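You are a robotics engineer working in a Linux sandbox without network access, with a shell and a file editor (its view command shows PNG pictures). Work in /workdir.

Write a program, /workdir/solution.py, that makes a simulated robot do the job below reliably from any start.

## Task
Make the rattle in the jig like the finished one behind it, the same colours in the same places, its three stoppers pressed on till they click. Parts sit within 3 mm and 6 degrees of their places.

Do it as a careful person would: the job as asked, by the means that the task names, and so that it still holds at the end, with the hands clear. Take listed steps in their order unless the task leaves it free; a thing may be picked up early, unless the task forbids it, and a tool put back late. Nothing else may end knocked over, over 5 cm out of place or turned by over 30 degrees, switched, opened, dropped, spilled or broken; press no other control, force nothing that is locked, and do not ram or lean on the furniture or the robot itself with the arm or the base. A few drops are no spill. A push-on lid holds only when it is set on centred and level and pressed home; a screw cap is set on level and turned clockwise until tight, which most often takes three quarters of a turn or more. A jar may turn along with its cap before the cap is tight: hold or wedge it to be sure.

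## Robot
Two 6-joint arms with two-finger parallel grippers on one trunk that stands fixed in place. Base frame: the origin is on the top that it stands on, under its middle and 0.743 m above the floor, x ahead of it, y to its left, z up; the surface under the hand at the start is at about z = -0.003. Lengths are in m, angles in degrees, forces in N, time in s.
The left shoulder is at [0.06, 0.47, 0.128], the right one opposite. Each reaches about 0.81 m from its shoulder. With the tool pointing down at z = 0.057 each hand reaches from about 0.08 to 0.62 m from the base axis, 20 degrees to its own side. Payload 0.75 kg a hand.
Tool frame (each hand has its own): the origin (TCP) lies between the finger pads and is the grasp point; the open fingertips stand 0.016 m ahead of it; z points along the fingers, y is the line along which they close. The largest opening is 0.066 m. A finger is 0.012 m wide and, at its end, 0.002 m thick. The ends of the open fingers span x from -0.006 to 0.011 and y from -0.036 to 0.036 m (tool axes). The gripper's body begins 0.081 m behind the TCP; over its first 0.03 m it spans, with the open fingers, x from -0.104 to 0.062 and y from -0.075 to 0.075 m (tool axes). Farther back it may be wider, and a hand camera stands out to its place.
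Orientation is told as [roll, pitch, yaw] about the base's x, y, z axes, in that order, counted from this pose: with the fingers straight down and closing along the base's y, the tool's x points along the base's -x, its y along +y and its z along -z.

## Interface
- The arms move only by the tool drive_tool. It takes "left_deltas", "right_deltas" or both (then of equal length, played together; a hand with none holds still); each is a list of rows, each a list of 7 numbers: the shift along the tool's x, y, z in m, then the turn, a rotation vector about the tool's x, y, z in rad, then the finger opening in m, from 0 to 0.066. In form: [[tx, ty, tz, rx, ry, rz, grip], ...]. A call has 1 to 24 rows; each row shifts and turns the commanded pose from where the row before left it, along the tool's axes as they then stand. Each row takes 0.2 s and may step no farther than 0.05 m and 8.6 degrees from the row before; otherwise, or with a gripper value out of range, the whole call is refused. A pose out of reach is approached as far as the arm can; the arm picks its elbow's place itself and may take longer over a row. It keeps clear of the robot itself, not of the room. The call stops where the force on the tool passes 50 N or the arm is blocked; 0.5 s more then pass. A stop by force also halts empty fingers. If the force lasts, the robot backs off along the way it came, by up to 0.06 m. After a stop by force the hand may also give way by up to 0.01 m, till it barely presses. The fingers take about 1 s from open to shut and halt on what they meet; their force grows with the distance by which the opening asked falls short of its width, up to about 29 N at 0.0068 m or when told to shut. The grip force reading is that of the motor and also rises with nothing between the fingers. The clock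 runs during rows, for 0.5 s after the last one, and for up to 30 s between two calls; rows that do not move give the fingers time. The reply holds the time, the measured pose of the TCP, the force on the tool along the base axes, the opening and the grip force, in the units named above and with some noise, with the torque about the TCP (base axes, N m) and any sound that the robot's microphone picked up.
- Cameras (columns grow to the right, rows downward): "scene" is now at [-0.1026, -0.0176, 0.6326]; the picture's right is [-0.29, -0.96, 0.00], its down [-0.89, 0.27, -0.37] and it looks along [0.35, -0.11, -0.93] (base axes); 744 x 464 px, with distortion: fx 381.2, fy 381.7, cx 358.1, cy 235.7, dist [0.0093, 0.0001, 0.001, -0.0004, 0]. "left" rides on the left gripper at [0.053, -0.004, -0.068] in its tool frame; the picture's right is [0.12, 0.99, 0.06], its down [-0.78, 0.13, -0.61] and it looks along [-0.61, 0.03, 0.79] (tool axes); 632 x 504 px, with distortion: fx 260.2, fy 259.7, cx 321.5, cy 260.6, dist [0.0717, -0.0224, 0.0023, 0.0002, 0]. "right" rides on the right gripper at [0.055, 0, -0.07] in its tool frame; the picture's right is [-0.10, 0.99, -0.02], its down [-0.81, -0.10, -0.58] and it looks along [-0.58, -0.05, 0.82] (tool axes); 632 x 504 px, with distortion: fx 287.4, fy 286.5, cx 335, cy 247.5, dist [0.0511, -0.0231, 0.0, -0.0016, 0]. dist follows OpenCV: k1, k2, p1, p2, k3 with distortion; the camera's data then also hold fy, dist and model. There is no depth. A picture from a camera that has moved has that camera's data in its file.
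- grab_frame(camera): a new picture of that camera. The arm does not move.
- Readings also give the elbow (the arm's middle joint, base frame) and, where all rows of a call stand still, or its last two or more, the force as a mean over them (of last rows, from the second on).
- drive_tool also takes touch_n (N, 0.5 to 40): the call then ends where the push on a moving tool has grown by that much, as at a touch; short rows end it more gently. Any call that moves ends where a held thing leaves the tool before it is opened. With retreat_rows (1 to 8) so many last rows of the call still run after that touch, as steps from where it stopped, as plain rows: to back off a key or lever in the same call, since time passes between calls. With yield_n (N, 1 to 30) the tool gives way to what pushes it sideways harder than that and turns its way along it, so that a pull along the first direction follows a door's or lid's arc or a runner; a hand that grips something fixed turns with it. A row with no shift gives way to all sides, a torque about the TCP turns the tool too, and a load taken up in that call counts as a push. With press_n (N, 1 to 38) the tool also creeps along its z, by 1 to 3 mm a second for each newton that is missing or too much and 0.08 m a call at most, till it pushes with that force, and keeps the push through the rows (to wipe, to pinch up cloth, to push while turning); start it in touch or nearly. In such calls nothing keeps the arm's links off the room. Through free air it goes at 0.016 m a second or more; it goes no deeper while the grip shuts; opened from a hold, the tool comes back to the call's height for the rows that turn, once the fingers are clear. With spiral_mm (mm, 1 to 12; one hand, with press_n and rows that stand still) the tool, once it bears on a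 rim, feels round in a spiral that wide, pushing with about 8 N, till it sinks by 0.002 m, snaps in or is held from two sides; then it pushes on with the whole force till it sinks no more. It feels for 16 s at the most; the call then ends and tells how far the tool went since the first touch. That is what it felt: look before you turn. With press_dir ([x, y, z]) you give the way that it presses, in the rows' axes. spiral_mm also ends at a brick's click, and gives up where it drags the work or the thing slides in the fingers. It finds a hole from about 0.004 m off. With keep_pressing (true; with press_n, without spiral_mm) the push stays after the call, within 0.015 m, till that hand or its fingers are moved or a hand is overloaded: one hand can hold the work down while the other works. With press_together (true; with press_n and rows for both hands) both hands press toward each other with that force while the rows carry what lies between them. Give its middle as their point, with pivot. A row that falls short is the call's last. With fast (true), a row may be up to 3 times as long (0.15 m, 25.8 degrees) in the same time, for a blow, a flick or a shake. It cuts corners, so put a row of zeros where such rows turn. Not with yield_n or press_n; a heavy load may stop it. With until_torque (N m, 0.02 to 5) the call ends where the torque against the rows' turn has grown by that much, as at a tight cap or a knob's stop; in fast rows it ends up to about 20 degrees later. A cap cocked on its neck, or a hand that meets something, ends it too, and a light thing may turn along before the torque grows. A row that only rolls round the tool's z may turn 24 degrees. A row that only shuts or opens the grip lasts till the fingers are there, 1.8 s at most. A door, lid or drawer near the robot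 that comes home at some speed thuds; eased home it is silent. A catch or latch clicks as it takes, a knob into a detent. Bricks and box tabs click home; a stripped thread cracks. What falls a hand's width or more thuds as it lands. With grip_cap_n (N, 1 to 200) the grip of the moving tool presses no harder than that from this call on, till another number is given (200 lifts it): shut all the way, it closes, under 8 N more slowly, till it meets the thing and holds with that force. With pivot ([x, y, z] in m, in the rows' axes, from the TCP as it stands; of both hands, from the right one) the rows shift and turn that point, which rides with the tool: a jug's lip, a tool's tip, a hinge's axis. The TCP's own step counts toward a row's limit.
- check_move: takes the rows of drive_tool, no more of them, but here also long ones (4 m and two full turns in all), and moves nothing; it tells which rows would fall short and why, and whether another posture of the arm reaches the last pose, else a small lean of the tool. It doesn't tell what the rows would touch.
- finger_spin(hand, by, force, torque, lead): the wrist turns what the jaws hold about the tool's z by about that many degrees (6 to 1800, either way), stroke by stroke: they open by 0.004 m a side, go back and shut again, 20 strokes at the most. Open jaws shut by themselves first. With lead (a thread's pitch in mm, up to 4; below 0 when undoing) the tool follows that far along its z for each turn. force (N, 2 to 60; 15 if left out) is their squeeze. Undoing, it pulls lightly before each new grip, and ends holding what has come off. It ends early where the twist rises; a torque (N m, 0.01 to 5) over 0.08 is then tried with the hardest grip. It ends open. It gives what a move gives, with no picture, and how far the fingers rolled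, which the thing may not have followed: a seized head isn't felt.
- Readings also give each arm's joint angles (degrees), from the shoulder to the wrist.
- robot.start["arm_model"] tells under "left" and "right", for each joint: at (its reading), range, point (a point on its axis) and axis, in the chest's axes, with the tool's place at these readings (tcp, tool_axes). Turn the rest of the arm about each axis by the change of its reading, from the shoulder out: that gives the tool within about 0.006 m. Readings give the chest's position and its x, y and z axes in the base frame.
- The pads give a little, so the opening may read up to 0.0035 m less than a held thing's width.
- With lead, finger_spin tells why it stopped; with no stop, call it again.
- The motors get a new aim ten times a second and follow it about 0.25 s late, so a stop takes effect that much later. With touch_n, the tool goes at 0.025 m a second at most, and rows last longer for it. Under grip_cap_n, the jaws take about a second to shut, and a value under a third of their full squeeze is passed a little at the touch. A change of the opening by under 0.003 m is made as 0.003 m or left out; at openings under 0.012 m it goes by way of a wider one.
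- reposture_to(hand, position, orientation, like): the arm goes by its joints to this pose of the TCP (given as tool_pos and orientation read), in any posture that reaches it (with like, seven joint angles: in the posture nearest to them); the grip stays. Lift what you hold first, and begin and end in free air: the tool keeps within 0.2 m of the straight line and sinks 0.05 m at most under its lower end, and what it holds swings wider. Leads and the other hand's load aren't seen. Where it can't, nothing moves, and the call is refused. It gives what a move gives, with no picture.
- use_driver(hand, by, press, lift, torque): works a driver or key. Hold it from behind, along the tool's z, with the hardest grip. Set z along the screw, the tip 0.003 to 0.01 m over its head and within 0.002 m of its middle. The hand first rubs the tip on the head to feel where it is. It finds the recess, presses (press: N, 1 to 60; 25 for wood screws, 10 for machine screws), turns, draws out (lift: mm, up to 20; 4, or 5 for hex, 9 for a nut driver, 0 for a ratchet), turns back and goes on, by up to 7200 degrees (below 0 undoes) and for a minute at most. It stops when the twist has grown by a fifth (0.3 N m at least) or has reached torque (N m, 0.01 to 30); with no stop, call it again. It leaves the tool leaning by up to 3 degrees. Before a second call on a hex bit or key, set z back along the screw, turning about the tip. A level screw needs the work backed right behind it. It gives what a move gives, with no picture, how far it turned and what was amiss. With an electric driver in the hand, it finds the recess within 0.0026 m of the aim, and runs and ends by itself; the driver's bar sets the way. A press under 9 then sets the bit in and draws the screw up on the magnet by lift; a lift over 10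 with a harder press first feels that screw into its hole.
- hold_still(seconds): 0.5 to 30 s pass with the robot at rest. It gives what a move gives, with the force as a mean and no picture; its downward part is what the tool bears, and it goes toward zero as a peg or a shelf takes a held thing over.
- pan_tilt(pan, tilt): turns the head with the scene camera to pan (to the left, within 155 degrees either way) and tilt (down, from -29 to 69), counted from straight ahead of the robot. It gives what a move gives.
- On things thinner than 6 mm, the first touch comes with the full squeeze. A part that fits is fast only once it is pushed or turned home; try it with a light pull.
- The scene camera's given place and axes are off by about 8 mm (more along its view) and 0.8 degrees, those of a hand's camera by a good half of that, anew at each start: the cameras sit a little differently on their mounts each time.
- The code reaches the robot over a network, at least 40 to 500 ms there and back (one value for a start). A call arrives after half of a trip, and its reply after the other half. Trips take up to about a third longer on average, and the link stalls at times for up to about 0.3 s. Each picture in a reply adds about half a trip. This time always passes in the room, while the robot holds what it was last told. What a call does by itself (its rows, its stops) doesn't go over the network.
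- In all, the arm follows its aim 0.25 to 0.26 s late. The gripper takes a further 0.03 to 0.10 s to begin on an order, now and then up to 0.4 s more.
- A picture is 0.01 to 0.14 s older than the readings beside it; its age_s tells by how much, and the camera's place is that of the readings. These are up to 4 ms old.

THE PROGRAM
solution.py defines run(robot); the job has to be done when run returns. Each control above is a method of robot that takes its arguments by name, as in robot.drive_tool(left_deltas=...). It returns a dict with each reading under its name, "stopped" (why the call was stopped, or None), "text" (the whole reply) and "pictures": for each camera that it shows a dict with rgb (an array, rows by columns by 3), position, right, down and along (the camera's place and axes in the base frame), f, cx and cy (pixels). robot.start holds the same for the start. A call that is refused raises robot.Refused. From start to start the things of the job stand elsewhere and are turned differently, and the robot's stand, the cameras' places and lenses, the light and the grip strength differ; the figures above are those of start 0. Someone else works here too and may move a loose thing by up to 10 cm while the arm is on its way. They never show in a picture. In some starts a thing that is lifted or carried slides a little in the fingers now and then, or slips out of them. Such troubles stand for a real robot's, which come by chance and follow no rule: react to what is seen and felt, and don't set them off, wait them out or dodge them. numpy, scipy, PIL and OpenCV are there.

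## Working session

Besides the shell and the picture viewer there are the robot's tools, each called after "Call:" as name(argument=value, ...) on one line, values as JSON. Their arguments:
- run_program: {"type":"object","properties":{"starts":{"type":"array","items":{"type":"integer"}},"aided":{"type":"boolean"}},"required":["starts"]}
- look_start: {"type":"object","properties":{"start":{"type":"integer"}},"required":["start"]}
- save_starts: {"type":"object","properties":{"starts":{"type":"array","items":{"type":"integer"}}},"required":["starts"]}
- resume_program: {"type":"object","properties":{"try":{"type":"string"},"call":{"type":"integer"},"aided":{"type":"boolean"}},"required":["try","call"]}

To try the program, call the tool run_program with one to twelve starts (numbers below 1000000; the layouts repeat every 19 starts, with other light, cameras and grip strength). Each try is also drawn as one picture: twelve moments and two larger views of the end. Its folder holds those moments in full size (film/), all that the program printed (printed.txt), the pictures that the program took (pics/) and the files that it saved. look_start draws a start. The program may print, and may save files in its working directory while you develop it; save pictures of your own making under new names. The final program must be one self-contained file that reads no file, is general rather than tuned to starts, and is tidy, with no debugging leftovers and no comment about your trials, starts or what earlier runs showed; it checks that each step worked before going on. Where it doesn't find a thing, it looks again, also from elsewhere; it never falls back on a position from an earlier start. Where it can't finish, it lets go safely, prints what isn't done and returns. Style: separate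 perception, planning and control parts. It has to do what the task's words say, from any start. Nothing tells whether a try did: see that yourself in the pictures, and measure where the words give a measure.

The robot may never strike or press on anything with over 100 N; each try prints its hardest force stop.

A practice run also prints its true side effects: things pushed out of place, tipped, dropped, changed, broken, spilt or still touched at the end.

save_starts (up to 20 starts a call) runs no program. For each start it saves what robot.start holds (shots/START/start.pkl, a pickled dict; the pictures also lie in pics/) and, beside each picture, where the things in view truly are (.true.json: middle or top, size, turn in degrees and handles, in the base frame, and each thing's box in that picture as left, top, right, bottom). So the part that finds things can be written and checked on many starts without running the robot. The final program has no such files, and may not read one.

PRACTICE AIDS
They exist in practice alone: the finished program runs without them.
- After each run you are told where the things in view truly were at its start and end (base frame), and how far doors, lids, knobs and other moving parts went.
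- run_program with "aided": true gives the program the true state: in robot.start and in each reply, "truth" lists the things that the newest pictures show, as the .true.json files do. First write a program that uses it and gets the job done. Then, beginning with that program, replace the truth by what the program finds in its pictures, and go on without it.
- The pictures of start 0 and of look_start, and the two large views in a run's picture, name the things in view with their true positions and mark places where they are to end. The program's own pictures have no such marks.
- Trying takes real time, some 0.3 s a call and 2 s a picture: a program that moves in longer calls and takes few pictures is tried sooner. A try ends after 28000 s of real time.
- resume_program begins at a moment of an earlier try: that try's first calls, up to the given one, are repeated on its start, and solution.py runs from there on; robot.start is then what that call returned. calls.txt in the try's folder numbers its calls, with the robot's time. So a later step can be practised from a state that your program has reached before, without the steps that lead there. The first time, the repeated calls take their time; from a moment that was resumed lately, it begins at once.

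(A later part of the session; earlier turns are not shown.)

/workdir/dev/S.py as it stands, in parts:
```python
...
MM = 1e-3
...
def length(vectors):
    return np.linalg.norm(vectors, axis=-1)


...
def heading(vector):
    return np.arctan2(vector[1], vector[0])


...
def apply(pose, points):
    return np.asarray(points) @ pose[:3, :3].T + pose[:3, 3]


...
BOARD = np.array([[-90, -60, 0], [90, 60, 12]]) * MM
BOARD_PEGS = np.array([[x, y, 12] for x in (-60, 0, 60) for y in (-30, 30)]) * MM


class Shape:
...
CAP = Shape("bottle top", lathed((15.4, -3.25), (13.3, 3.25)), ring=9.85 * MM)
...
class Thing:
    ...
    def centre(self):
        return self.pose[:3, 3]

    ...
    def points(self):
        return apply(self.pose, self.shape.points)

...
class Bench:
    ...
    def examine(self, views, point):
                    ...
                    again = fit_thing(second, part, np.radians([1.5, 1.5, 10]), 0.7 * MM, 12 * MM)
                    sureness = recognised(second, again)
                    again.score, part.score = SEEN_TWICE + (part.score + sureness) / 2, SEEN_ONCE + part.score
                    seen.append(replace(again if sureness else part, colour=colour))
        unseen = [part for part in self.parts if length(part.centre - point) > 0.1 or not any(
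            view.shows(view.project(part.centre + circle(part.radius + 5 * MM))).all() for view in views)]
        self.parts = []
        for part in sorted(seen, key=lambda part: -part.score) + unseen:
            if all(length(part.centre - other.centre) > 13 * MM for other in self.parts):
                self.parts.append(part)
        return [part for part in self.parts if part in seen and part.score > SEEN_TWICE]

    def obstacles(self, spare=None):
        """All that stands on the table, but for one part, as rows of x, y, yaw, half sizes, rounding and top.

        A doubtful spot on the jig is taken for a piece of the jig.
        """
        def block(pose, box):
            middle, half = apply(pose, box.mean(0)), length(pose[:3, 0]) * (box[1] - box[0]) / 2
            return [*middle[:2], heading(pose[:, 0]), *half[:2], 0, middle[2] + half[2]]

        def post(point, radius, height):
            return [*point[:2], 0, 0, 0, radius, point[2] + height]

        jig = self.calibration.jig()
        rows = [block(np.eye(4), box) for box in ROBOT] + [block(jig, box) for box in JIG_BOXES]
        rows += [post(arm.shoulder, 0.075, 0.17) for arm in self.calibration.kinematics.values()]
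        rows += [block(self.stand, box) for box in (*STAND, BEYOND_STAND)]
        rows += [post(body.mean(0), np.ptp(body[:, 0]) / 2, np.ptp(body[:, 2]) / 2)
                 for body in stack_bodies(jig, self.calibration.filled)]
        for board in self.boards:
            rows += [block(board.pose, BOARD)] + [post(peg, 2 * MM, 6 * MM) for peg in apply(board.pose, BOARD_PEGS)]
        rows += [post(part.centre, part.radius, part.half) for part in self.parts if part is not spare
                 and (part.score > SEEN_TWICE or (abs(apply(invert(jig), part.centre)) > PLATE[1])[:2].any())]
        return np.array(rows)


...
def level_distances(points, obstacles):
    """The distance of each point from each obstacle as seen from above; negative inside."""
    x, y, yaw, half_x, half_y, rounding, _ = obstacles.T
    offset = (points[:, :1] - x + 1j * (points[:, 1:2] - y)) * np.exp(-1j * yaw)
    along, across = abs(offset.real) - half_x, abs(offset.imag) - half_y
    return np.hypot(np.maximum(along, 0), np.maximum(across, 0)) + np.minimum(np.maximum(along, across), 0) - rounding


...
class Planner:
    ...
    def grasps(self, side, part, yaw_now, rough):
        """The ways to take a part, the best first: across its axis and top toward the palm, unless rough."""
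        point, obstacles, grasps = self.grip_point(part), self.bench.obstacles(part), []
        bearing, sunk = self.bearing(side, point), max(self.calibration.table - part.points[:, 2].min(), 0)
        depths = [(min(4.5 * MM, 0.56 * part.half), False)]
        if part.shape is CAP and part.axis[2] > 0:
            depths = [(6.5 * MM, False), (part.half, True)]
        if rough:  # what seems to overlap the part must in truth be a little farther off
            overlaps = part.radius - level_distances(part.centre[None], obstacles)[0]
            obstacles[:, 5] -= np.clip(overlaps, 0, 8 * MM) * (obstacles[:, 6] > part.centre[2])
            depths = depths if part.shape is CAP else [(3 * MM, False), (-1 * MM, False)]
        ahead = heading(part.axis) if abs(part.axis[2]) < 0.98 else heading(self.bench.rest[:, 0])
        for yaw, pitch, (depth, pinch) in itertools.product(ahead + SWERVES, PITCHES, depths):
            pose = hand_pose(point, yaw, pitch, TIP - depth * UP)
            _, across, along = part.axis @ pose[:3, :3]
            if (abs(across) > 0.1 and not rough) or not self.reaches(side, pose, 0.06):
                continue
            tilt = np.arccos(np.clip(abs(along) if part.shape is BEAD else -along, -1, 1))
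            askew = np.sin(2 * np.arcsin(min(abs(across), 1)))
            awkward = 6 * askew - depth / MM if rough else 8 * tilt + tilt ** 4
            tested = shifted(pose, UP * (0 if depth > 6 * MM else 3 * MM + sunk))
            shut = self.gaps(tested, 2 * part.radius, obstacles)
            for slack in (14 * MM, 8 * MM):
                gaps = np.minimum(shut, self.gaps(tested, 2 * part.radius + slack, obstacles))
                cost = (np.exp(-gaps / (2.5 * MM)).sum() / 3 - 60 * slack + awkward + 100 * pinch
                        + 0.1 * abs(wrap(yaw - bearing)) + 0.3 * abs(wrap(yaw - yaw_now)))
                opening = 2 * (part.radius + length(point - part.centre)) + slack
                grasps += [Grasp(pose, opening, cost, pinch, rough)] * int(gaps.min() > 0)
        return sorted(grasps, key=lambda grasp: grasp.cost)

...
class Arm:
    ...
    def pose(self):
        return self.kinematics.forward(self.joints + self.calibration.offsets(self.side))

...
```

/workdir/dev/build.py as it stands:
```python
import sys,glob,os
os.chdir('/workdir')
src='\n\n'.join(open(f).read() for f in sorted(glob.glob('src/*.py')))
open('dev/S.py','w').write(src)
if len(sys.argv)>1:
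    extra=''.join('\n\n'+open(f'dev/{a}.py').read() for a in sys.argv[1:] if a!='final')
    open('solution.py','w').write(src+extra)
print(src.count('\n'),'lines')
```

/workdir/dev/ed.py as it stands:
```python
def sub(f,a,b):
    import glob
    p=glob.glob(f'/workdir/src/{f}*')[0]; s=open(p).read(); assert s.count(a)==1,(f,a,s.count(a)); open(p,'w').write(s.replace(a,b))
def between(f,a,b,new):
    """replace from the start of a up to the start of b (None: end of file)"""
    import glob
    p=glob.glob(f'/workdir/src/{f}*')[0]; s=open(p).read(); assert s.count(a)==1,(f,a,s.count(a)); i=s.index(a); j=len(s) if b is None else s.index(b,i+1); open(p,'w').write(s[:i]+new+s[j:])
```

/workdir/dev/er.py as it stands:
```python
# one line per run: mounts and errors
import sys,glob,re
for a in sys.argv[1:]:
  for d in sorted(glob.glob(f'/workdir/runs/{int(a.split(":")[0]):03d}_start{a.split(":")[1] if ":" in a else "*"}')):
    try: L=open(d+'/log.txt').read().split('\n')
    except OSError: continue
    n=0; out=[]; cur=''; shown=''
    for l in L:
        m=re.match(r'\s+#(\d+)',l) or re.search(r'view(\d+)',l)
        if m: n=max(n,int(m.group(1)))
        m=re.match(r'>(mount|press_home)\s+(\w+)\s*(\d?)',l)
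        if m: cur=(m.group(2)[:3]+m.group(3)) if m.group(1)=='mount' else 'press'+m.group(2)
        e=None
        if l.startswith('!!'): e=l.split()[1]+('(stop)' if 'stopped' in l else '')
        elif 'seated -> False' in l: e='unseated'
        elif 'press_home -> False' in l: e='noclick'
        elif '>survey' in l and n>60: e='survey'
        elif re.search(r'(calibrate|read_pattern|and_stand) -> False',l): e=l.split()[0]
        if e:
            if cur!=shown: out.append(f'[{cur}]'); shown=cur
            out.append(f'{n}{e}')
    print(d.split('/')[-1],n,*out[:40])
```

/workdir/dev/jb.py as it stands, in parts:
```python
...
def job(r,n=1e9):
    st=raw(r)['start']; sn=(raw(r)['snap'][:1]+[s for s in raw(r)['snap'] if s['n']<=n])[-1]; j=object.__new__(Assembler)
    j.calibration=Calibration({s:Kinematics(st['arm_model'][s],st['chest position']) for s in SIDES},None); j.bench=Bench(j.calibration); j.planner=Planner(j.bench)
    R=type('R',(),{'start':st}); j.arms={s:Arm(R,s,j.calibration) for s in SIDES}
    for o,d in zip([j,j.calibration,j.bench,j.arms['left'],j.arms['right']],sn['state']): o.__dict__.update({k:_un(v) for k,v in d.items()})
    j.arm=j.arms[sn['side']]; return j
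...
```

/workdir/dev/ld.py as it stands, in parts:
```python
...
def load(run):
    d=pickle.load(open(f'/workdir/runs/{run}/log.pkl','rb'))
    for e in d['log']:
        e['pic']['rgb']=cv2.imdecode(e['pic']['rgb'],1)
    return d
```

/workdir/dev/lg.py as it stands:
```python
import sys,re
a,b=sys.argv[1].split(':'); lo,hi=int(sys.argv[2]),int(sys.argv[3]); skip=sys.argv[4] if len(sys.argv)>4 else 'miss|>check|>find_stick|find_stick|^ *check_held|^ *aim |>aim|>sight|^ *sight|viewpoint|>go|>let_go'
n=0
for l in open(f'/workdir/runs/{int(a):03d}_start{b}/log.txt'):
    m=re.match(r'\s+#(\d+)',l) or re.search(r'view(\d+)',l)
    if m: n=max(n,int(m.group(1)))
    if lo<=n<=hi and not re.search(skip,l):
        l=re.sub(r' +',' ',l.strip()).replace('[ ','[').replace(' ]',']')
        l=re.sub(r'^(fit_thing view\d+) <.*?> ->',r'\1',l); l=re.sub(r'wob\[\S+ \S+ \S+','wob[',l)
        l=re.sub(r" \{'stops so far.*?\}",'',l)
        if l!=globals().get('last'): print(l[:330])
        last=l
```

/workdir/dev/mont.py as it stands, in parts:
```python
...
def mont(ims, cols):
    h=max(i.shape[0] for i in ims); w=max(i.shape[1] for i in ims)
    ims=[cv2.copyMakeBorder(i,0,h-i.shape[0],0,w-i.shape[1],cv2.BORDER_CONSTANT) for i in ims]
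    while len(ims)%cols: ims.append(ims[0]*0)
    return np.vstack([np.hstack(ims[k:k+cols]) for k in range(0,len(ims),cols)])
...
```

View /workdir/dev/v.png

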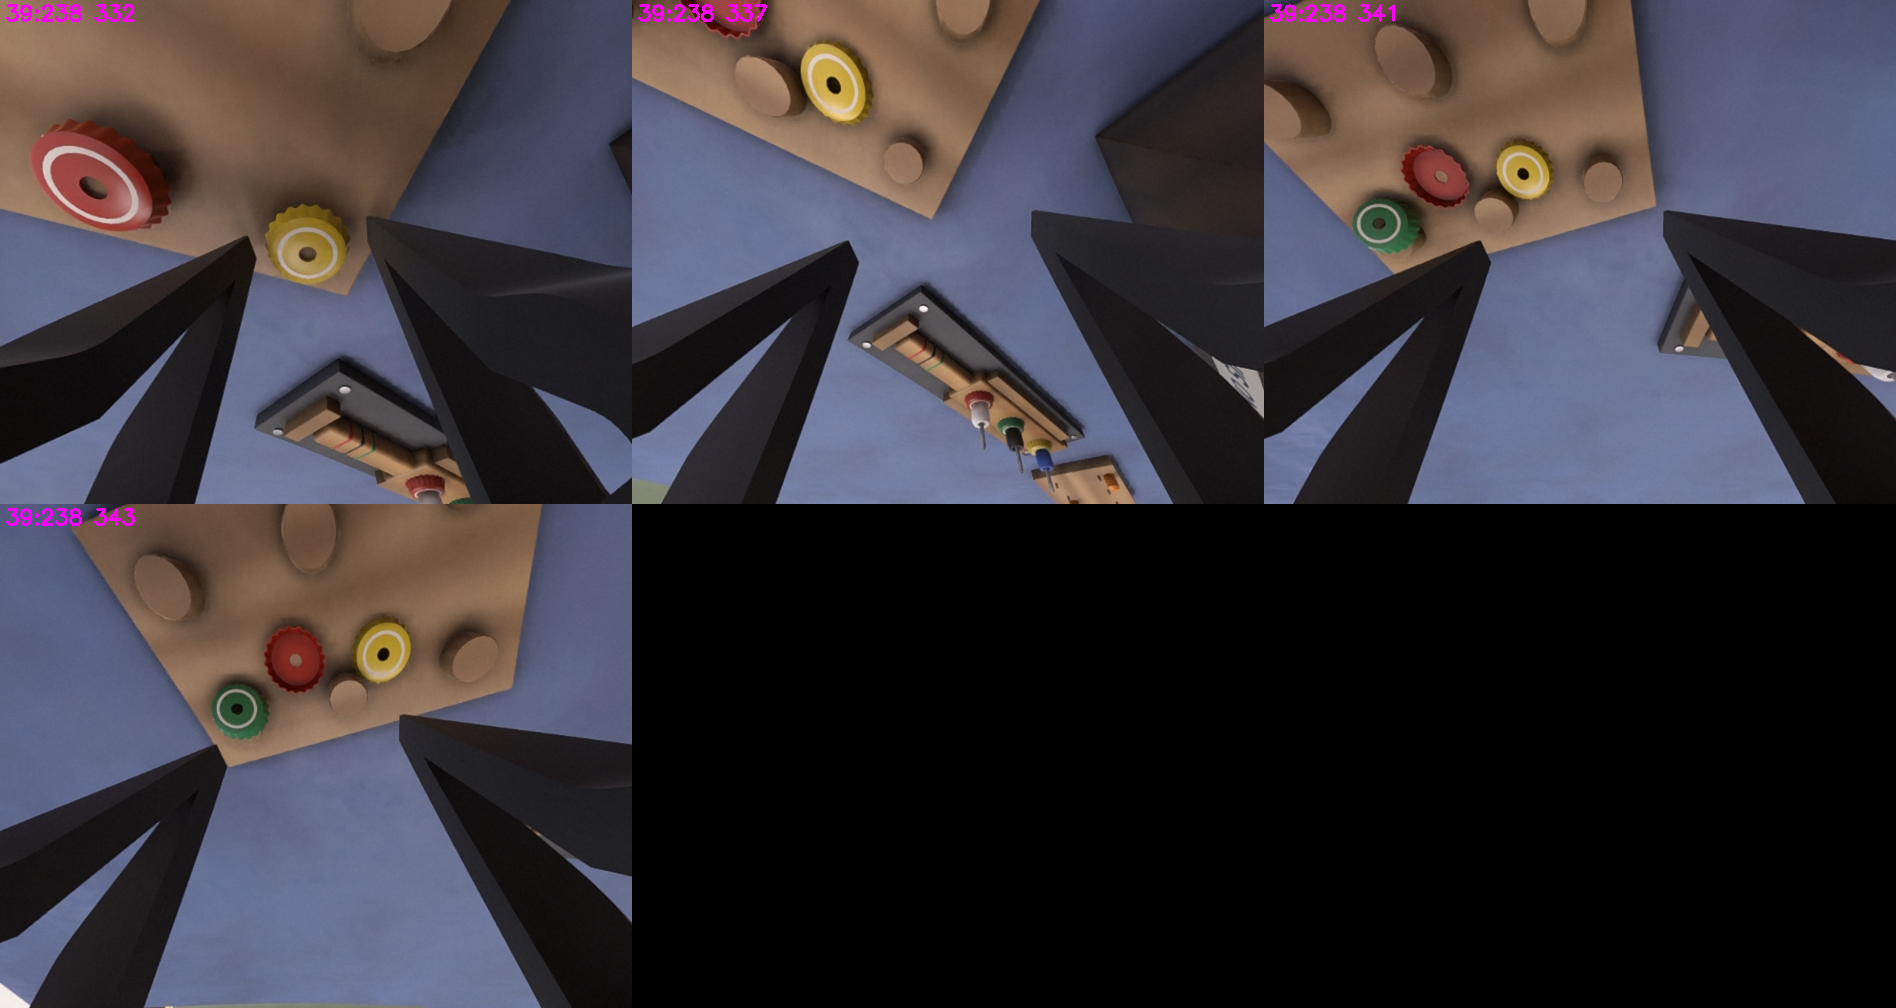

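```bash
cd /workdir/dev && cat jb.py; cat res.py; cat > t81.py <<'EOF'
from jb import *
EOF
grep -n "def mk\|def job" jb.py
```

```text
# job(RUN,n): Assembler restored from the last snapshot before call n; pview(job,RUN,n): placed view
from rec import *
import json
def _un(x):
    if isinstance(x,tuple) and len(x)==5 and isinstance(x[0],str) and x[0]=='THING': return Thing(*x[1:])
    return type(x)(map(_un,x)) if isinstance(x,(list,tuple)) else x
def job(r,n=1e9):
    st=raw(r)['start']; sn=(raw(r)['snap'][:1]+[s for s in raw(r)['snap'] if s['n']<=n])[-1]; j=object.__new__(Assembler)
    j.calibration=Calibration({s:Kinematics(st['arm_model'][s],st['chest position']) for s in SIDES},None); j.bench=Bench(j.calibration); j.planner=Planner(j.bench)
    R=type('R',(),{'start':st}); j.arms={s:Arm(R,s,j.calibration) for s in SIDES}
    for o,d in zip([j,j.calibration,j.bench,j.arms['left'],j.arms['right']],sn['state']): o.__dict__.update({k:_un(v) for k,v in d.items()})
    j.arm=j.arms[sn['side']]; return j
def pview(j,r,n):
    f=picfile(r,n); d=json.load(open(f[:-3]+'json')); d['rgb']=cv2.imread(f)[...,::-1]; v=View(f[:-4].split('_')[-1],d); v.n=n; j.calibration.place(v)
    if v.name=='scene': return v
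    v.opening=.066; return v.without(finger_bodies(v))
# build solution.py that resumes from a 'mount' snapshot: res.py RUN first_call [parts]
import sys,pickle,base64,subprocess,zlib
a,b=sys.argv[1].split(':'); n=int(sys.argv[2]); parts=int(sys.argv[3]) if len(sys.argv)>3 else 1
snap=next(s for s in pickle.load(open(f'/workdir/runs/{int(a):03d}_start{b}/rec.pkl','rb'))['snap'] if s['name']=='mount' and s['n']>=n)
subprocess.run(['python3','/workdir/dev/build.py','dbg'])
open('/workdir/solution.py','a').write(f'''
import base64, zlib
_S = pickle.loads(zlib.decompress(base64.b64decode({base64.b64encode(zlib.compress(pickle.dumps(snap)))!r})))
_ST = pickle.loads(zlib.decompress(base64.b64decode({base64.b64encode(zlib.compress(pickle.dumps(pickle.load(open(f'/workdir/runs/{int(a):03d}_start{b}/rec.pkl','rb'))['start'])))!r})))
def _ainit(self, robot):
    kinematics = {{side: Kinematics(_ST["arm_model"][side], _ST["chest position"]) for side in SIDES}}
    self.robot = robot; self.calibration = Calibration(kinematics, None); self.bench = Bench(self.calibration); self.planner = Planner(self.bench)
    robot.start = _ST; self.arms = {{side: Arm(robot, side, self.calibration) for side in SIDES}}; _JOB.append(self); _restore(self, _S)
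Assembler.__init__ = _ainit
def _assemble(self):
    todo = [(l, p) for l, p in itertools.product(range(4), range(3)) if self.calibration.filled[p] <= l][:{parts}]
    for layer, pin in todo:
        self.insist("part failed", self.mount, self.pattern[pin][layer], pin, times=8); self.bench.missing = None
        if LAYERS[layer] is STOPPER: self.insist("no click", self.press_home, pin, times=6)
Assembler.assemble = _assemble
''')
print('resume at call',snap['n'],snap['args'])
7:def job(r,n=1e9):
```

```bash
cd /workdir/dev && cat > t81.py <<'EOF'
from jb import *
np.set_printoptions(precision=1,suppress=True,linewidth=200)
j=job('39:238',343); j.tried=[]
print('table',j.calibration.table*1e3,'s',j.calibration.scale)
for b in j.bench.boards: print(b.centre*1e3, heading(b.pose[:,0])*57.3, b.points[:,2].max()*1e3, b.score)
for p in j.bench.parts: print(p.colour,p.centre*1e3,p.axis,round(p.score,2))
p=[p for p in j.bench.parts if p.colour=='yellow' and p.score>3][0]
for rough in (0,1): print(len(j.planner.grasps('right',p,0,rough)))
print(apply(j.bench.boards[0].pose,BOARD_PEGS)*1e3)
print(apply(j.bench.boards[1].pose,BOARD_PEGS)*1e3)
EOF
python3 t81.py; grep -h "straddled" -A3 ../runs/039_start*/log.txt | grep -A2 "straddled \(red\|yellow\|green\)" | grep -B2 "!!" | cut -c1-170; python3 er.py 39
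```

```text
table 1.5928955062229773 s 0.9580502481249287
[ 235.  -269.6    1.6] 113.75534839523412 13.10762446196735 0.9857142857142858
[370.1 343.8   1.7] -98.76991248353492 13.18617843040954 0.9827586206896551
yellow [ 242.9 -242.5   12.7] [0. 0. 1.] 4
green [ 278.2 -313.3   20.3] [-0.6 -0.1  0.8] 2.94
orange [ 240.3 -241.9   29. ] [-0.  0.  1.] 1.72
orange [317.6 297.1  19.6] [0. 0. 1.] 1.96
orange [363.  447.2   8.9] [0. 0. 1.] 2.92
orange [348.1 314.8  19.9] [ 0. -0.  1.] 1.96
yellow [578.  680.   12.9] [0. 0. 1.] 0.26
yellow [ 576.  -610.    12.9] [0. 0. 1.] 0.26
white [ 308.  -110.    12.9] [0. 0. 1.] 0.2
black [ 438.  -656.    12.9] [0. 0. 1.] 0.35
orange [338.  -84.   12.9] [0. 0. 1.] 0.14
0
0
[[ 284.5 -310.7   13.1]
 [ 231.8 -333.9   13.1]
 [ 261.3 -258.    13.1]
 [ 208.6 -281.2   13.1]
 [ 238.2 -205.3   13.1]
 [ 185.5 -228.5   13.1]]
[[350.4 405.1  13.2]
 [407.3 396.3  13.2]
 [341.6 348.2  13.2]
 [398.5 339.4  13.2]
 [332.8 291.3  13.2]
 [389.7 282.5  13.2]]
      straddled yellow [-0.8 -0.5 -6.3] ax [ -0.3   0.3 -57.3]
    #333 t569 r n3 [ 245.4 -196.4   29.6] [-0.5, -0.9, 53.0] F [-0.7, -4.0, 2.9] w22.5>23.4/0.1 {'grip_cap_n': 6}  
!! pick Mishap('the fingers have not closed squarely on the part')
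--
      straddled green [ 1.1  0.6 -5.6] ax [ -0.2   0.3 -57.3]
    #406 t674 l n3 [363.4 297.2  20.6] [4.0, 1.8, -35.5] F [0.6, -0.3, -0.3] w22.2>24.1/0.0 {'grip_cap_n': 6} stopped in row 3 (left hand): the held thing left the tool; 
!! pick Mishap('stopped in row 3 (left hand): the held thing left the tool; the commanded pose is now the measured one')
039_start106 565
039_start203 838 [gre1] 111pick [whi0] 233survey 248survey 265survey 285survey [yel0] 418pick 435pick 456pick 478pick [ora0] 692thread 706unseated
039_start219 567 [yel0] 313survey
039_start229 775 [yel0] 338survey 360survey 386survey 413survey [gre2] 564pick [ora2] 691survey 706survey 718survey 734survey
039_start233 636
039_start238 463 [yel0] 333pick 343approach 349approach 355approach 361approach 378approach 384approach 390approach 396approach 402approach 408approach 414approach 420approach 426approach 432approach 438approach 444approach 450approach 456approach 462approach
039_start239 644 [red0] 55pick [yel2] 177survey 198survey 213survey 232survey [bla1] 342sight [ora2] 606survey
039_start4 636 [gre2] 406pick(stop) 419survey [ora2] 586survey
```

```bash
cd /workdir/dev && cat pk.py; python3 lg.py 39:203 410 500 'miss|fit_thing|locate|>go|go ->|sight|>approach' | cut -c1-170 | grep -v " n[0-9]* .*w66" | head -70
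```

```text
# cap picks: offset at straddle, opening, result
import sys,re,glob,numpy as np
np.set_printoptions(precision=1,suppress=True,linewidth=200)
f=lambda s:np.array(s.split(),float); rows=[]
for r in sys.argv[1:]:
  for d in sorted(glob.glob(f'/workdir/runs/{int(r):03d}_start*')):
    try: L=open(d+'/log.txt').read()
    except: continue
    for seg in L.split('>pick')[1:]:
        seg=re.split(r'>set_down|>thread|>recover',seg)[0]
        m=re.search(r'straddled (red|green|yellow) \[(.*?)\] ax \[(.*?)\]',seg)
        if not m: continue
        c=f(re.search(r'<\w+ \[(.*?)\]',seg).group(1)); post=seg[m.end():]
        ws=re.findall(r'#(\d+) .*? w([\d.]+)>([\d.]+)/([\d.]+)',post); s=re.findall(r' s([\d.]+) ',L)[-1]
        onrest='learn_from_jig' in seg
        bad='!!' in post
        h=re.search(r'held <\w+ \[(.*?)\] ax\[(.*?)\]',post)
        rows.append((bad,onrest,*f(m.group(2)),f(m.group(3))[0]))
        if bad: print(d.split('/')[-1],ws[0][0],m.group(1),'rest' if onrest else f'z{c[2]:.0f}','s',s,f(m.group(2)),f(m.group(3))[:2],[w[1:] for w in ws[:2]],re.search(r'!! (.*)',post).group(1)[:60])
R=np.array(rows)
for rest in (0,1):
  for bad in (0,1):
    v=R[(R[:,0]==bad)&(R[:,1]==rest)][:,2:]; print('rest',rest,'bad',bad,len(v),v.mean(0) if len(v) else '',v.std(0) if len(v) else '')
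v=R[(R[:,1]==0)&(abs(R[:,5])<4)&(R[:,4]<-4)]
for lo in np.arange(-9,-4,.5): w=v[(v[:,4]>=lo)&(v[:,4]<lo+.5)]; print(lo,len(w),int(w[:,0].sum()))
for lo in np.arange(-1.2,1.2,.3): w=v[(v[:,3]>=lo)&(v[:,3]<lo+.3)]; print('y',round(lo,1),len(w),int(w[:,0].sum()))
#410 t732 l n1 [388.5 276.1 42.3] [3.3, -2.5, 29.3] F [-3.3, 3.0, 4.0] w45.8>46.1/0.0
#411 t732 l n1 [390.5 274.2 42.1] [2.5, -2.7, 29.4] F [4.1, -2.6, 4.1] w45.8>46.1/0.0
#412 t733 l n1 [388.9 274.6 42.3] [2.8, -2.3, 29.2] F [-2.5, 1.1, 1.7] w45.8>46.1/0.1
#413 t735 l n4 [390.4 274.5 31.5] [2.8, -2.5, 29.3] F [2.5, -0.9, 5.0] w45.8>46.1/0.1
#415 t736 l n1 [388.6 275.5 29.8] [3.1, -2.4, 29.1] F [3.2, -2.0, 4.9] w45.8>46.1/0.1
straddled yellow [-0.2 -0.3 -6.6] ax [-1.9 1.1 -57.3]
#417 t739 l n3 [387.9 275.2 28.4] [3.1, -2.3, 29.0] F [6.7, -2.8, 5.1] w24.8>27.8/6.7 {'grip_cap_n': 6}
#418 t740 l n3 [387.9 275.1 28.4] [3.1, -2.3, 29.1] F [5.2, -4.2, 5.4] w24.8>27.8/7.2 {'grip_cap_n': 6}
!! pick Mishap('the fingers have not closed squarely on the part')
>recover
#419 t741 l n3 [387.6 275.3 28.4] [3.2, -2.2, 29.1] F [-1.9, 1.0, 2.3] w42.8>42.9/0.0 {'grip_cap_n': 200}
#420 t743 l n4 [387.4 276.1 58.3] [3.5, -2.3, 29.0] F [-1.0, 0.2, -8.4] w42.8>42.9/0.1
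>mount yellow 0
>find yellow
>inspect [388.7 275.6 23.2]
inspect -> [<yellow [389.9 275.9 22.5] ax[1.7 0.6 57.3] q2.87>] 2.7s
find -> <yellow [389.9 275.9 22.5] ax[1.7 0.6 57.3] q4.00> 2.7s
>pick <yellow [389.9 275.9 22.5] ax[1.7 0.6 57.3] q4.00>
#425 t758 l n15 [385.3 272.1 52.] [-0.7, 4.0, -105.6] F [2.4, -1.1, 5.3] w45.8>45.8/0.1
approach -> <grasp [389.4 273.2 32.]y-100t[0. 0.] w46 c0.4> 0.8s
#427 t759 l n1 [386.3 269.9 44.6] [-0.2, 3.8, -105.5] F [2.5, -1.9, 5.1] w45.8>45.8/0.1
#428 t760 l n4 [384.6 268.6 28.8] [-0.5, 3.6, -106.1] F [3.0, -1.1, 5.6] w45.8>45.8/0.1
#430 t762 l n1 [385.3 269.3 27.5] [-0.5, 3.8, -106.3] F [0.2, 0.2, 4.6] w45.8>45.8/0.0
#431 t763 l n1 [386.4 269.6 29.2] [-0.5, 4.0, -105.5] F [-5.1, 2.9, -5.3] w45.8>45.8/0.1
straddled yellow [-0.4 -0.4 -7.1] ax [-0.3 1. -57.3]
#433 t765 l n3 [387.7 269.2 30.] [-0.5, 3.8, -105.5] F [2.2, -2.2, 0.2] w24.8>31.3/5.7 {'grip_cap_n': 6}
#434 t766 l n3 [387.7 269.2 30.] [-0.5, 3.8, -105.5] F [3.2, -2.4, -0.6] w24.8>31.3/5.5 {'grip_cap_n': 6}
#435 t768 l n3 [388.3 269.7 29.9] [-0.3, 4.0, -105.5] F [-0.4, 1.4, -1.0] w24.8>24.9/4.1 {'grip_cap_n': 12}
!! pick Mishap('the fingers have not closed squarely on the part')
>recover
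#436 t769 l n3 [388.3 269.7 29.9] [-0.3, 4.0, -105.5] F [-2.3, 1.0, -4.1] w42.8>42.9/0.0 {'grip_cap_n': 200}
#437 t771 l n4 [387.6 270.3 57.7] [-0.5, 3.9, -105.6] F [-1.7, 0.5, -8.1] w42.8>42.9/0.0
>mount yellow 0
>find yellow
>inspect [389.9 275.9 22.5]
inspect -> [<red [377.5 339.6 21.] ax[0.2 0.8 57.3] q2.97> <yellow [392.3 277.7 23.1] ax[1.1 0.8 57.3] q2.79>] 3.5s
find -> <yellow [392.3 277.7 23.1] ax[1.1 0.8 57.3] q4.00> 3.5s
>pick <yellow [392.3 277.7 23.1] ax[1.1 0.8 57.3] q4.00>
#443 t789 l n15 [389.6 275.3 54.3] [-0.9, -3.5, 89.6] F [2.5, -2.5, 5.3] w45.8>46.1/0.1
approach -> <grasp [392.1 280.5 32.6]y-265t[0. 0.] w46 c0.3> 0.8s
#445 t790 l n1 [389.7 278.7 44.] [-0.6, -4.0, 89.1] F [1.7, -2.5, 5.5] w45.8>46.1/0.0
#446 t792 l n4 [388.8 278.9 31.7] [-0.3, -3.8, 89.2] F [2.2, -1.9, 5.3] w45.8>46.1/0.1
#448 t793 l n1 [389.7 279.5 28.9] [-0.2, -3.9, 89.3] F [0.5, -1.4, 4.5] w45.8>46.1/0.0
#449 t794 l n1 [389.2 279.4 28.4] [-0.1, -3.6, 89.3] F [1.3, -2.3, 4.4] w45.8>46.1/0.0
#450 t794 l n1 [388.4 280.2 29.] [-0.2, -3.8, 89.3] F [12.0, -6.5, -2.9] w45.8>46.1/0.1
#451 t795 l n1 [388.4 278.6 29.2] [-0.4, -3.6, 89.2] F [9.2, -4.4, -3.7] w45.8>46.1/0.1
#452 t796 l n1 [390.3 277.2 28.9] [-1.0, -3.2, 89.3] F [13.2, -6.2, -2.9] w45.8>46.1/0.2
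#453 t797 l n1 [388.7 278.8 28.7] [-0.7, -3.8, 89.3] F [6.1, -4.4, -5.3] w45.8>46.1/0.1
straddled yellow [-0.1 -0.4 -7.7] ax [-1.6 -0.4 -57.3]
#455 t800 l n3 [388.2 279.2 28.7] [-0.6, -3.9, 89.3] F [6.5, -4.9, -0.6] w24.8>26.4/5.8 {'grip_cap_n': 6}
#456 t801 l n3 [388.2 279.2 28.7] [-0.6, -3.9, 89.3] F [6.8, -4.3, 0.0] w24.8>26.4/5.6 {'grip_cap_n': 6}
!! pick Mishap('the fingers have not closed squarely on the part')
>recover
#457 t803 l n3 [388.2 279.2 28.7] [-0.6, -3.9, 89.3] F [7.1, -3.8, -4.9] w42.8>42.6/0.0 {'grip_cap_n': 200}
#458 t804 l n4 [389. 279.2 57.5] [-0.5, -4.2, 89.5] F [-0.5, 1.3, -9.1] w42.8>42.6/0.1
>mount yellow 0
>find yellow
>inspect [392.3 277.7 23.1]
inspect -> [<red [375.4 336. 21.] ax[0.8 1. 57.3] q2.99> <yellow [391.9 272.6 19.5] ax[7.8 9.7 55.9] q2.91>] 3.2s
find -> <yellow [391.9 272.6 19.5] ax[7.8 9.7 55.9] q4.00> 3.2s
>pick <yellow [391.9 272.6 19.5] ax[7.8 9.7 55.9] q4.00>
#464 t821 l n9 [389.6 274.6 46.8] [-2.2, -12.1, -133.7] F [2.5, -1.5, 5.3] w45.8>46.1/0.0
approach -> <grasp [391.8 272.4 29.4]y-129t[-9.3 -11.5] w46 c2.6> 0.3s
#466 t822 l n1 [387.2 274.1 40.7] [-2.8, -12.3, -133.9] F [3.9, -0.7, 5.6] w45.8>46.1/0.0
#467 t823 l n1 [385.2 273.9 39.] [-2.8, -12.7, -133.9] F [4.8, -2.1, 3.8] w45.8>46.1/0.0
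#468 t824 l n1 [385.2 273.7 38.7] [-2.8, -12.8, -133.9] F [-4.2, 2.6, 3.5] w45.8>46.1/0.1
#469 t825 l n1 [387.2 273. 40.9] [-2.1, -12.4, -134.0] F [0.0, 1.7, -5.7] w45.8>46.1/0.0
#470 t826 l n4 [385.3 269.8 30.3] [-1.9, -12.2, -133.8] F [3.0, -0.6, 5.8] w45.8>46.1/0.2
#472 t828 l n1 [383.5 269. 26.9] [-2.3, -12.3, -134.0] F [4.0, -0.8, 6.5] w45.8>46.1/0.2
#473 t828 l n1 [382.5 269.8 25.6] [-2.4, -12.2, -134.3] F [1.7, -1.3, 3.1] w45.8>46.1/0.1
```

```bash
cd /workdir/dev && python3 pk.py 20 21 22 25 29 30 32 34 37 39 | cut -c1-190 | awk '{ $1=$1 };1' | sed 's/pick Mishap(.the fingers have not closed squarely on the part//; s/_start/:/; s/[()'"'"',]//g'
```

```text
025:106 171 yellow z20 s 1.023 [-0. 0.4 -6.8] [-0.7 0.7] [24.4 27.3 9.6 24.4 27.3 9.7] pick Mishapthe fingers have not closed squarely on the par
025:118 51 red z17 s 0.953 [ 0.1 -0.2 -7.6] [0.3 0.4] [22.2 21.8 31.2] pick Mishapthe fingers have not closed squarely on the par
025:118 337 yellow z14 s 0.953 [ 0.1 0.5 -7. ] [-0.7 0.4] [22.3 22.4 5.1] pick Mishapstopped in row 3 left hand: the held thing le
025:120 162 yellow z25 s 0.986 [ 0.8 -0.4 -5.1] [-1. 0.4] [23.3 26.6 9.8 23.3 26.6 10.1] pick Mishapthe fingers have not closed squarely on the par
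025:4 50 red z19 s 0.950 [-0.4 -0.2 -8. ] [0.1 0.5] [22.3 22.4 10.8] pick Mishapthe fingers have not closed squarely on the par
029:40 47 red z22 s 0.962 [-0.3 -0.7 -6.9] [-0.5 -0.3] [22.5 23.5 4.7 22.5 23.5 4.8] pick Mishapthe fingers have not closed squarely on the par
029:40 561 green z19 s 0.962 [-0.3 -0.6 -7.6] [-0.6 0.2] [22.6 22.5 1.1] pick Mishapthe fingers have not closed squarely on the par
029:43 203 green z-2 s 1.001 [ 0.1 -0.8 -1.8] [-0.6 0.5] [23.8 28.8 27.1] pick Mishapstopped in row 3 right hand: the force on the
029:43 618 green rest s 1.001 [-0.1 -2. -5.7] [ 7.1 -0.2] [23.8 27.7 9.6 23.8 27.7 9.7] pick Mishapthe fingers have not closed squarely on the par
029:49 170 yellow z21 s 1.023 [-0.3 -0.2 -6.5] [-1. 0.4] [24.5 24.4 2.9] pick Mishapstopped in row 1 left hand: the held thing le
029:49 469 red z12 s 1.023 [-0.3 -0.2 -2.1] [-1.3 -0.1] [24.5 29.9 28.2 24.5 29.9 28.6] pick Mishapstopped in row 5 left hand: the held thing le
029:49 489 red z12 s 1.023 [ 0.2 -2.1 -2.2] [-0.4 0.8] [24.5 25.3 1.1 24.5 25.3 2.0] pick Mishapthe fingers have not closed squarely on the par
030:40 47 red z22 s 0.960 [-0.7 -0.3 -7.6] [-0.4 -0.4] [22.5 22.7 3.0] pick Mishapthe fingers have not closed squarely on the par
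030:40 117 green z19 s 0.960 [ 2.1 0.5 -11. ] [-0.8 0.2] [22.5 22.9 4.4] pick Mishapstopped in row 3 left hand: the held thing le
030:40 498 yellow z-0 s 0.960 [ 0.1 1.2 -1.7] [-0.1 -0.5] [22.6 29.2 20.6] pick Mishapstopped in row 1 right hand: the force on the
030:40 511 yellow z-1 s 0.960 [-0.5 -1.1 -2. ] [-0.2 0.2] [22.6 27.9 18.0] pick Mishapstopped in row 1 right hand: the force on the
030:40 525 yellow z-0 s 0.960 [-0.2 0. -2. ] [-1. -0.1] [22.6 27.5 29.8] pick Mishapstopped in row 3 right hand: the force on the
030:45 477 green z22 s 1.078 [-0.3 -0.5 -6.8] [-0.7 -0.1] [26.2 25.9 2.9] pick Mishapstopped in row 2 left hand: the held thing le
030:51 170 yellow rest s 1.029 [-0.1 0.2 -5.3] [-9.9 -0.5] [24.7 25.2 2.4] pick Mishapthe fingers have not closed squarely on the par
030:52 47 red z22 s 1.032 [-0.2 -0.6 -7.6] [-0.7 0.1] [24.5 24.7 2.9] pick Mishapthe fingers have not closed squarely on the par
032:63 151 yellow z25 s 0.988 [-0.3 0.1 -7.5] [-1.2 0.3] [23.4 23.8 1.8 23.4 23.8 1.0] pick Mishapthe fingers have not closed squarely on the par
032:66 53 red z20 s 0.932 [ 0.3 0.4 -7.1] [-0.8 0.1] [21.5 23.7 4.2 21.5 23.7 4.6] pick Mishapthe fingers have not closed squarely on the par
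032:75 322 yellow z21 s 0.952 [ 0.9 0.2 -6. ] [-0.6 0.5] [22.3 26.0 6.4 22.3 26.0 6.1] pick Mishapthe fingers have not closed squarely on the par
032:75 341 yellow z21 s 0.952 [ 0.2 0.2 -7.2] [-1. 0.9] [22.3 26.4 4.5 22.3 26.4 4.6] pick Mishapthe fingers have not closed squarely on the par
037:229 224 yellow z1 s 0.967 [ 0.4 -0.6 -2.9] [49.1 -2.5] [22.8 40.2 4.0 22.8 39.8 4.0] pick Mishapthe fingers have not closed squarely on the par
037:229 246 yellow z-2 s 0.967 [-2.5 2. 2. ] [-40. -0.4] [22.8 45.2 4.5] pick Mishapthe fingers have not closed squarely on the par
037:229 263 yellow z-1 s 0.967 [-1.4 1.3 2.9] [-40.6 -0.8] [22.8 45.6 5.3] pick Mishapthe fingers have not closed squarely on the par
037:229 281 yellow z0 s 0.967 [-1.8 2.2 3.3] [-39.7 -0.9] [22.8 43.3 3.5 22.8 43.3 3.5] pick Mishapthe fingers have not closed squarely on the par
037:229 345 yellow z-3 s 0.967 [-2.1 -0.8 3.8] [41. 1.1] [22.8 41.0 6.4 22.8 41.0 6.8] pick Mishapthe fingers have not closed squarely on the par
037:229 383 yellow z-3 s 0.967 [ 0.5 -0.4 0.7] [42.1 -0.2] [22.8 42.9 6.0 22.8 42.9 5.6] pick Mishapthe fingers have not closed squarely on the par
037:229 399 yellow z-4 s 0.967 [-0.6 -1.6 3.1] [41.3 -0.3] [22.8 45.6 4.2] pick Mishapthe fingers have not closed squarely on the par
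037:229 414 yellow z-3 s 0.967 [-2.5 -0.1 4.2] [40.6 1.6] [22.8 40.2 5.4 22.8 40.2 5.4] pick Mishapthe fingers have not closed squarely on the par
037:229 444 yellow z-3 s 0.967 [ 0.7 -1.8 1.3] [41.8 -0.2] [22.8 44.9 3.6] pick Mishapthe fingers have not closed squarely on the par
037:229 459 yellow z-3 s 0.967 [-1.6 -0.9 3.7] [41.7 0.5] [22.8 42.9 4.2 22.8 42.9 3.5] pick Mishapthe fingers have not closed squarely on the par
037:229 486 yellow z-3 s 0.967 [0.6 2.5 0.9] [38.8 0.5] [22.8 41.0 0.1] pick Mishapstopped in row 1 right hand: the force on the
037:229 501 yellow z-3 s 0.967 [0.3 0.1 1.6] [42.2 -0.5] [22.8 49.5 1.0] pick Mishapstopped in row 1 right hand: the force on the
037:229 518 yellow z-3 s 0.967 [-0.9 -2.3 3.1] [41.5 -0.3] [22.8 42.9 4.3 22.8 42.9 4.8] pick Mishapthe fingers have not closed squarely on the par
039:203 110 green z20 s 1.033 [-0.1 0.1 -7.2] [-15.2 0.4] [24.8 27.0 8.1 24.8 27.0 8.0] pick Mishapthe fingers have not closed squarely on the par
039:203 417 yellow z23 s 1.033 [-0.2 -0.3 -6.6] [-1.9 1.1] [24.8 27.8 6.7 24.8 27.8 7.2] pick Mishapthe fingers have not closed squarely on the par
039:203 433 yellow z22 s 1.033 [-0.4 -0.4 -7.1] [-0.3 1. ] [24.8 31.3 5.7 24.8 31.3 5.5] pick Mishapthe fingers have not closed squarely on the par
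039:203 455 yellow z23 s 1.033 [-0.1 -0.4 -7.7] [-1.6 -0.4] [24.8 26.4 5.8 24.8 26.4 5.6] pick Mishapthe fingers have not closed squarely on the par
039:203 477 yellow z20 s 1.033 [ 0.3 0.6 -7. ] [-15.1 -0.1] [24.8 27.5 5.2 24.8 27.5 5.8] pick Mishapthe fingers have not closed squarely on the par
039:229 563 green z19 s 0.969 [ 0.6 -0.3 -6.5] [-1.3 -0. ] [22.8 26.1 7.8 22.8 26.1 8.0] pick Mishapthe fingers have not closed squarely on the par
039:238 333 yellow z22 s 0.958 [-0.8 -0.5 -6.3] [-0.3 0.3] [22.5 23.4 0.1] pick Mishapthe fingers have not closed squarely on the par
039:239 54 red z22 s 1.021 [-0. 0.4 -7.7] [-1.3 0.5] [24.3 26.5 4.4 24.3 26.5 4.5] pick Mishapthe fingers have not closed squarely on the par
039:4 406 green z16 s 0.949 [ 1.1 0.6 -5.6] [-0.2 0.3] [22.2 24.1 0.0] pick Mishapstopped in row 3 left hand: the held thing le
rest 0 bad 0 280 [ 0.1 0. -6.1 1.2] [0.6 0.5 1.9 8.6]
rest 0 bad 1 44 [-0.2 -0.1 -3.7 5.7] [ 0.9 1. 4.3 22.2]
rest 1 bad 0 250 [ 0.1 0.1 -6.5 -1. ] [0.5 1.2 0.8 2.7]
rest 1 bad 1 2 [-0.1 -0.9 -5.5 -1.4] [0. 1.1 0.2 8.5]
-9.0 0 0
-8.5 0 0
-8.0 38 7
-7.5 62 4
-7.0 49 5
-6.5 58 3
-6.0 43 2
-5.5 18 1
-5.0 1 0
-4.5 0 0
y -1.2 0 0
y -0.9 18 3
y -0.6 61 8
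y -0.3 58 3
y 0.0 72 3
y 0.3 60 6
y 0.6 0 0
y 0.9 0 0
```

```bash
cd /workdir/dev && grep -n "PEDESTAL" ../src/*.py; python3 - <<'EOF'
from ed import *
sub('20', '''for y in (-30, 30)]) * MM
''', '''for y in (-30, 30)]) * MM
PEG, PEDESTAL = np.array([[2, 6], [10, 13]]) * MM  # the radius and the height of those for beads and for bottle tops
''')
sub('36', '''        for board in self.boards:
            rows += [block(board.pose, BOARD)] + [post(peg, 2 * MM, 6 * MM) for peg in apply(board.pose, BOARD_PEGS)]
''', '''        radius, height = PEDESTAL if spare and spare.shape is CAP else PEG
        for board in self.boards:
            rows += [block(board.pose, BOARD)] + [post(peg, radius, height) for peg in apply(board.pose, BOARD_PEGS)
                                                  if not spare or length((peg - spare.centre)[:2]) > 2 * radius]
''')
sub('36', '''            if all(length(part.centre - other.centre) > 13 * MM for other in self.parts):
''', '''            if all(length((part.centre - kept.centre)[:2]) > kept.radius + 5 * MM for kept in self.parts):
''')
sub('40', '''        bearing, sunk = self.bearing(side, point), max(self.calibration.table - part.points[:, 2].min(), 0)
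''', '''        distances, foot = level_distances(part.centre[None], obstacles)[0], part.points[:, 2].min()
        under = (distances < 0) & (obstacles[:, 6] < foot + 8 * MM)
        bearing, sunk = self.bearing(side, point), max(foot, self.calibration.table, *obstacles[under, 6]) - foot
''')
sub('40', '''            overlaps = part.radius - level_distances(part.centre[None], obstacles)[0]
            obstacles[:, 5] -= np.clip(overlaps, 0, 8 * MM) * (obstacles[:, 6] > part.centre[2])
''', '''            obstacles[:, 5] -= np.clip(part.radius - distances, 0, 8 * MM) * (obstacles[:, 6] > part.centre[2])
''')
EOF
python3 build.py; cat /tmp/bx1.txt; cat bx.py
```

```text
1904 lines
red 14/0/21 | yellow 20/2/1 | green 17/0/0 | white 11/1/7 | black 7/2/3 | blue 14/9/9 | orange 44/1/9
# two-view benchmark: replay examine on recorded inspects: bx.py RUNS kinds [step]
from jb import *
import bm,sys,re,collections
from multiprocessing import Pool
def one(r):
    s,G,parts,V=bm.cases(r); out=[]; txt=open(rundir(r)+'/log.txt').read()
    for m in list(re.finditer(r'>inspect\s+\[(.*?)\](.*?)inspect ->',txt,re.S))[::STEP]:
        point=np.array(m[1].split(),float)/1e3; calls=[int(x) for x in re.findall(r'#(\d+) t',m[2])]
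        ns=[n for n in V if calls and calls[0]<n<=calls[-1]+1]
        if len(ns)!=2: continue
        n=min(ns); j=job(r,n); vs=[mkview(r,V[k]) for k in sorted(ns)]; j.bench.open_table=lambda v:v; j.bench.parts=[]; j.bench.missing=None
        found=j.bench.examine(vs,point); live=[p for p in parts if p[2]>n]; v=vs[0]
        for c,p,_ in live:
            if length(p-point)<.08 and all(w.shows(w.project(p+circle(SHAPES[c].radius+.005))).all() for w in vs):
                ok=[t for t in found if t.colour==c and length((t.centre-p)[:2])<.012]
                out.append((r,c,'hit' if ok else 'miss',crop(v,Thing(c,frame(np.eye(3)*s,p)),f'{r}#{n} {c}',130,2.2,dots=False),(r,ns,(p*1e3).round())))
        for t in found:
            if not any(c==t.colour and length((t.centre-p)[:2])<.016 for c,p,_ in live): out.append((r,t.colour,'false',crop(v,t,f'{r}#{n}\n{t.colour} {t.score-2:.2f} z{(t.centre[2]-G[2,3])*1e3:.0f}',130,2.2),(r,ns,(t.centre*1e3).round())))
    return out
if __name__=='__main__':
    STEP=int(sys.argv[3]) if len(sys.argv)>3 else 1
    runs=sum(([a] if ':' in a else [f"{a}:{d.split('start')[1]}" for d in sorted(glob.glob(f'../runs/{int(a):03d}_*'))] for a in sys.argv[1].split(',')),[])
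    with Pool(2) as p: out=sum(p.map(one,runs,1),[])
    C=collections.Counter(o[1:3] for o in out); print(*[f"{c} {C[c,'hit']}/{C[c,'miss']}/{C[c,'false']}" for c in COLOURS],sep=' | ')
    pickle.dump(out,open('bx.pkl','wb'))
    ims=[o[3] for o in sorted(out,key=lambda o:(o[2],o[1])) if o[2] in sys.argv[2]]
    if ims: cv2.imwrite('v.png',mont(ims[::len(ims)//108+1],12))
```

```bash
cd /workdir/dev && python3 - <<'EOF'
from jb import *
out=pickle.load(open('bx.pkl','rb'))
ims=[o[3] for o in sorted(out,key=lambda o:(o[2],o[1])) if o[2] in 'miss,false']
cv2.imwrite('v.png',mont(ims,12))
EOF
```

```text
(no output)
```

View /workdir/dev/v.png

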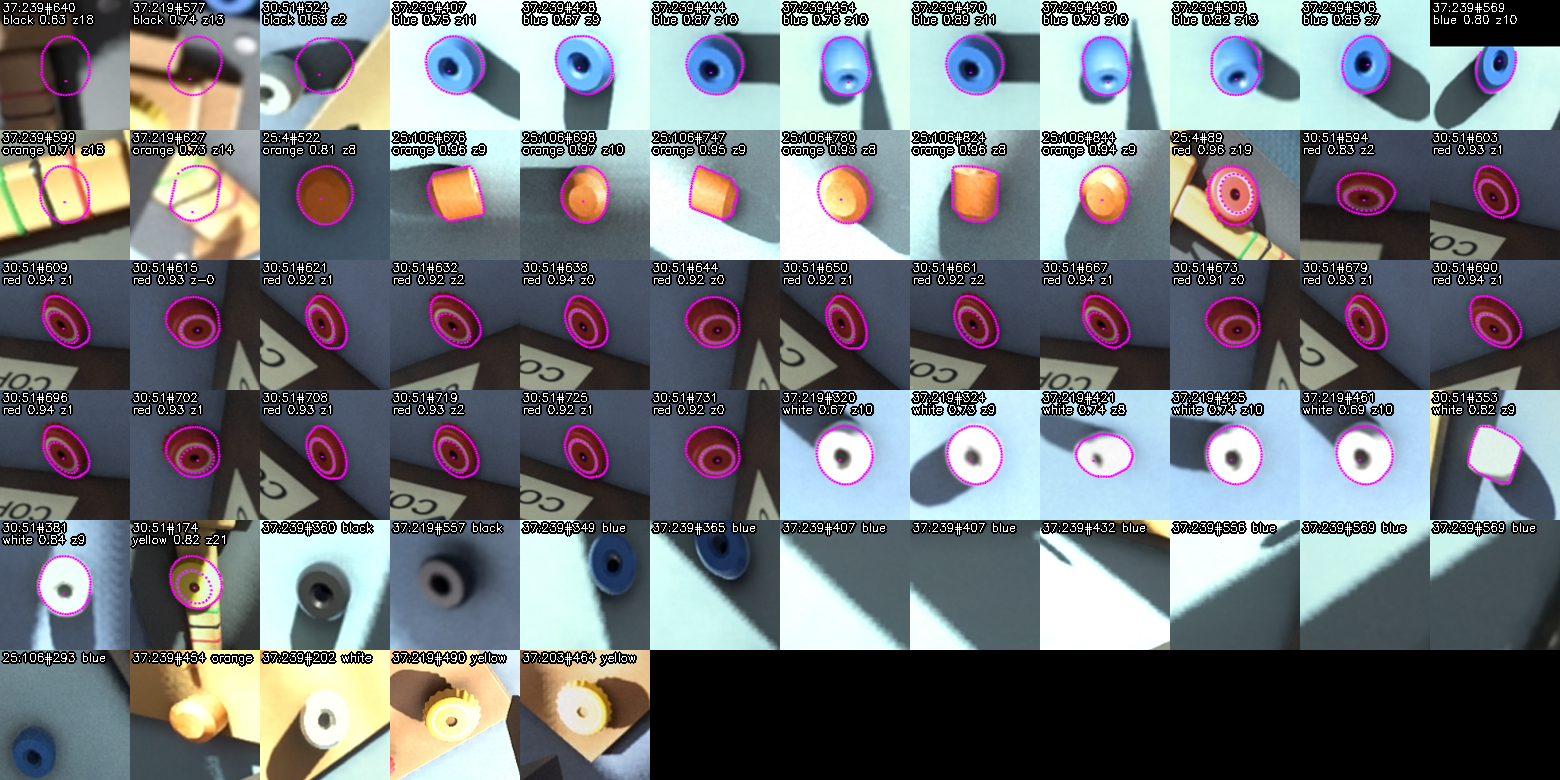

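```bash
cd /workdir/dev && sed -i 's/times=8); self.bench.missing/times=20); self.bench.missing/' res.py && python3 res.py 39:238 335 3; (nohup python3 bx.py 39:239,39:219,39:203,39:229,39:4,39:106 miss > /tmp/bx2.txt 2>&1 &)
```

```text
1904 lines
resume at call 335 ('yellow', 0)
```

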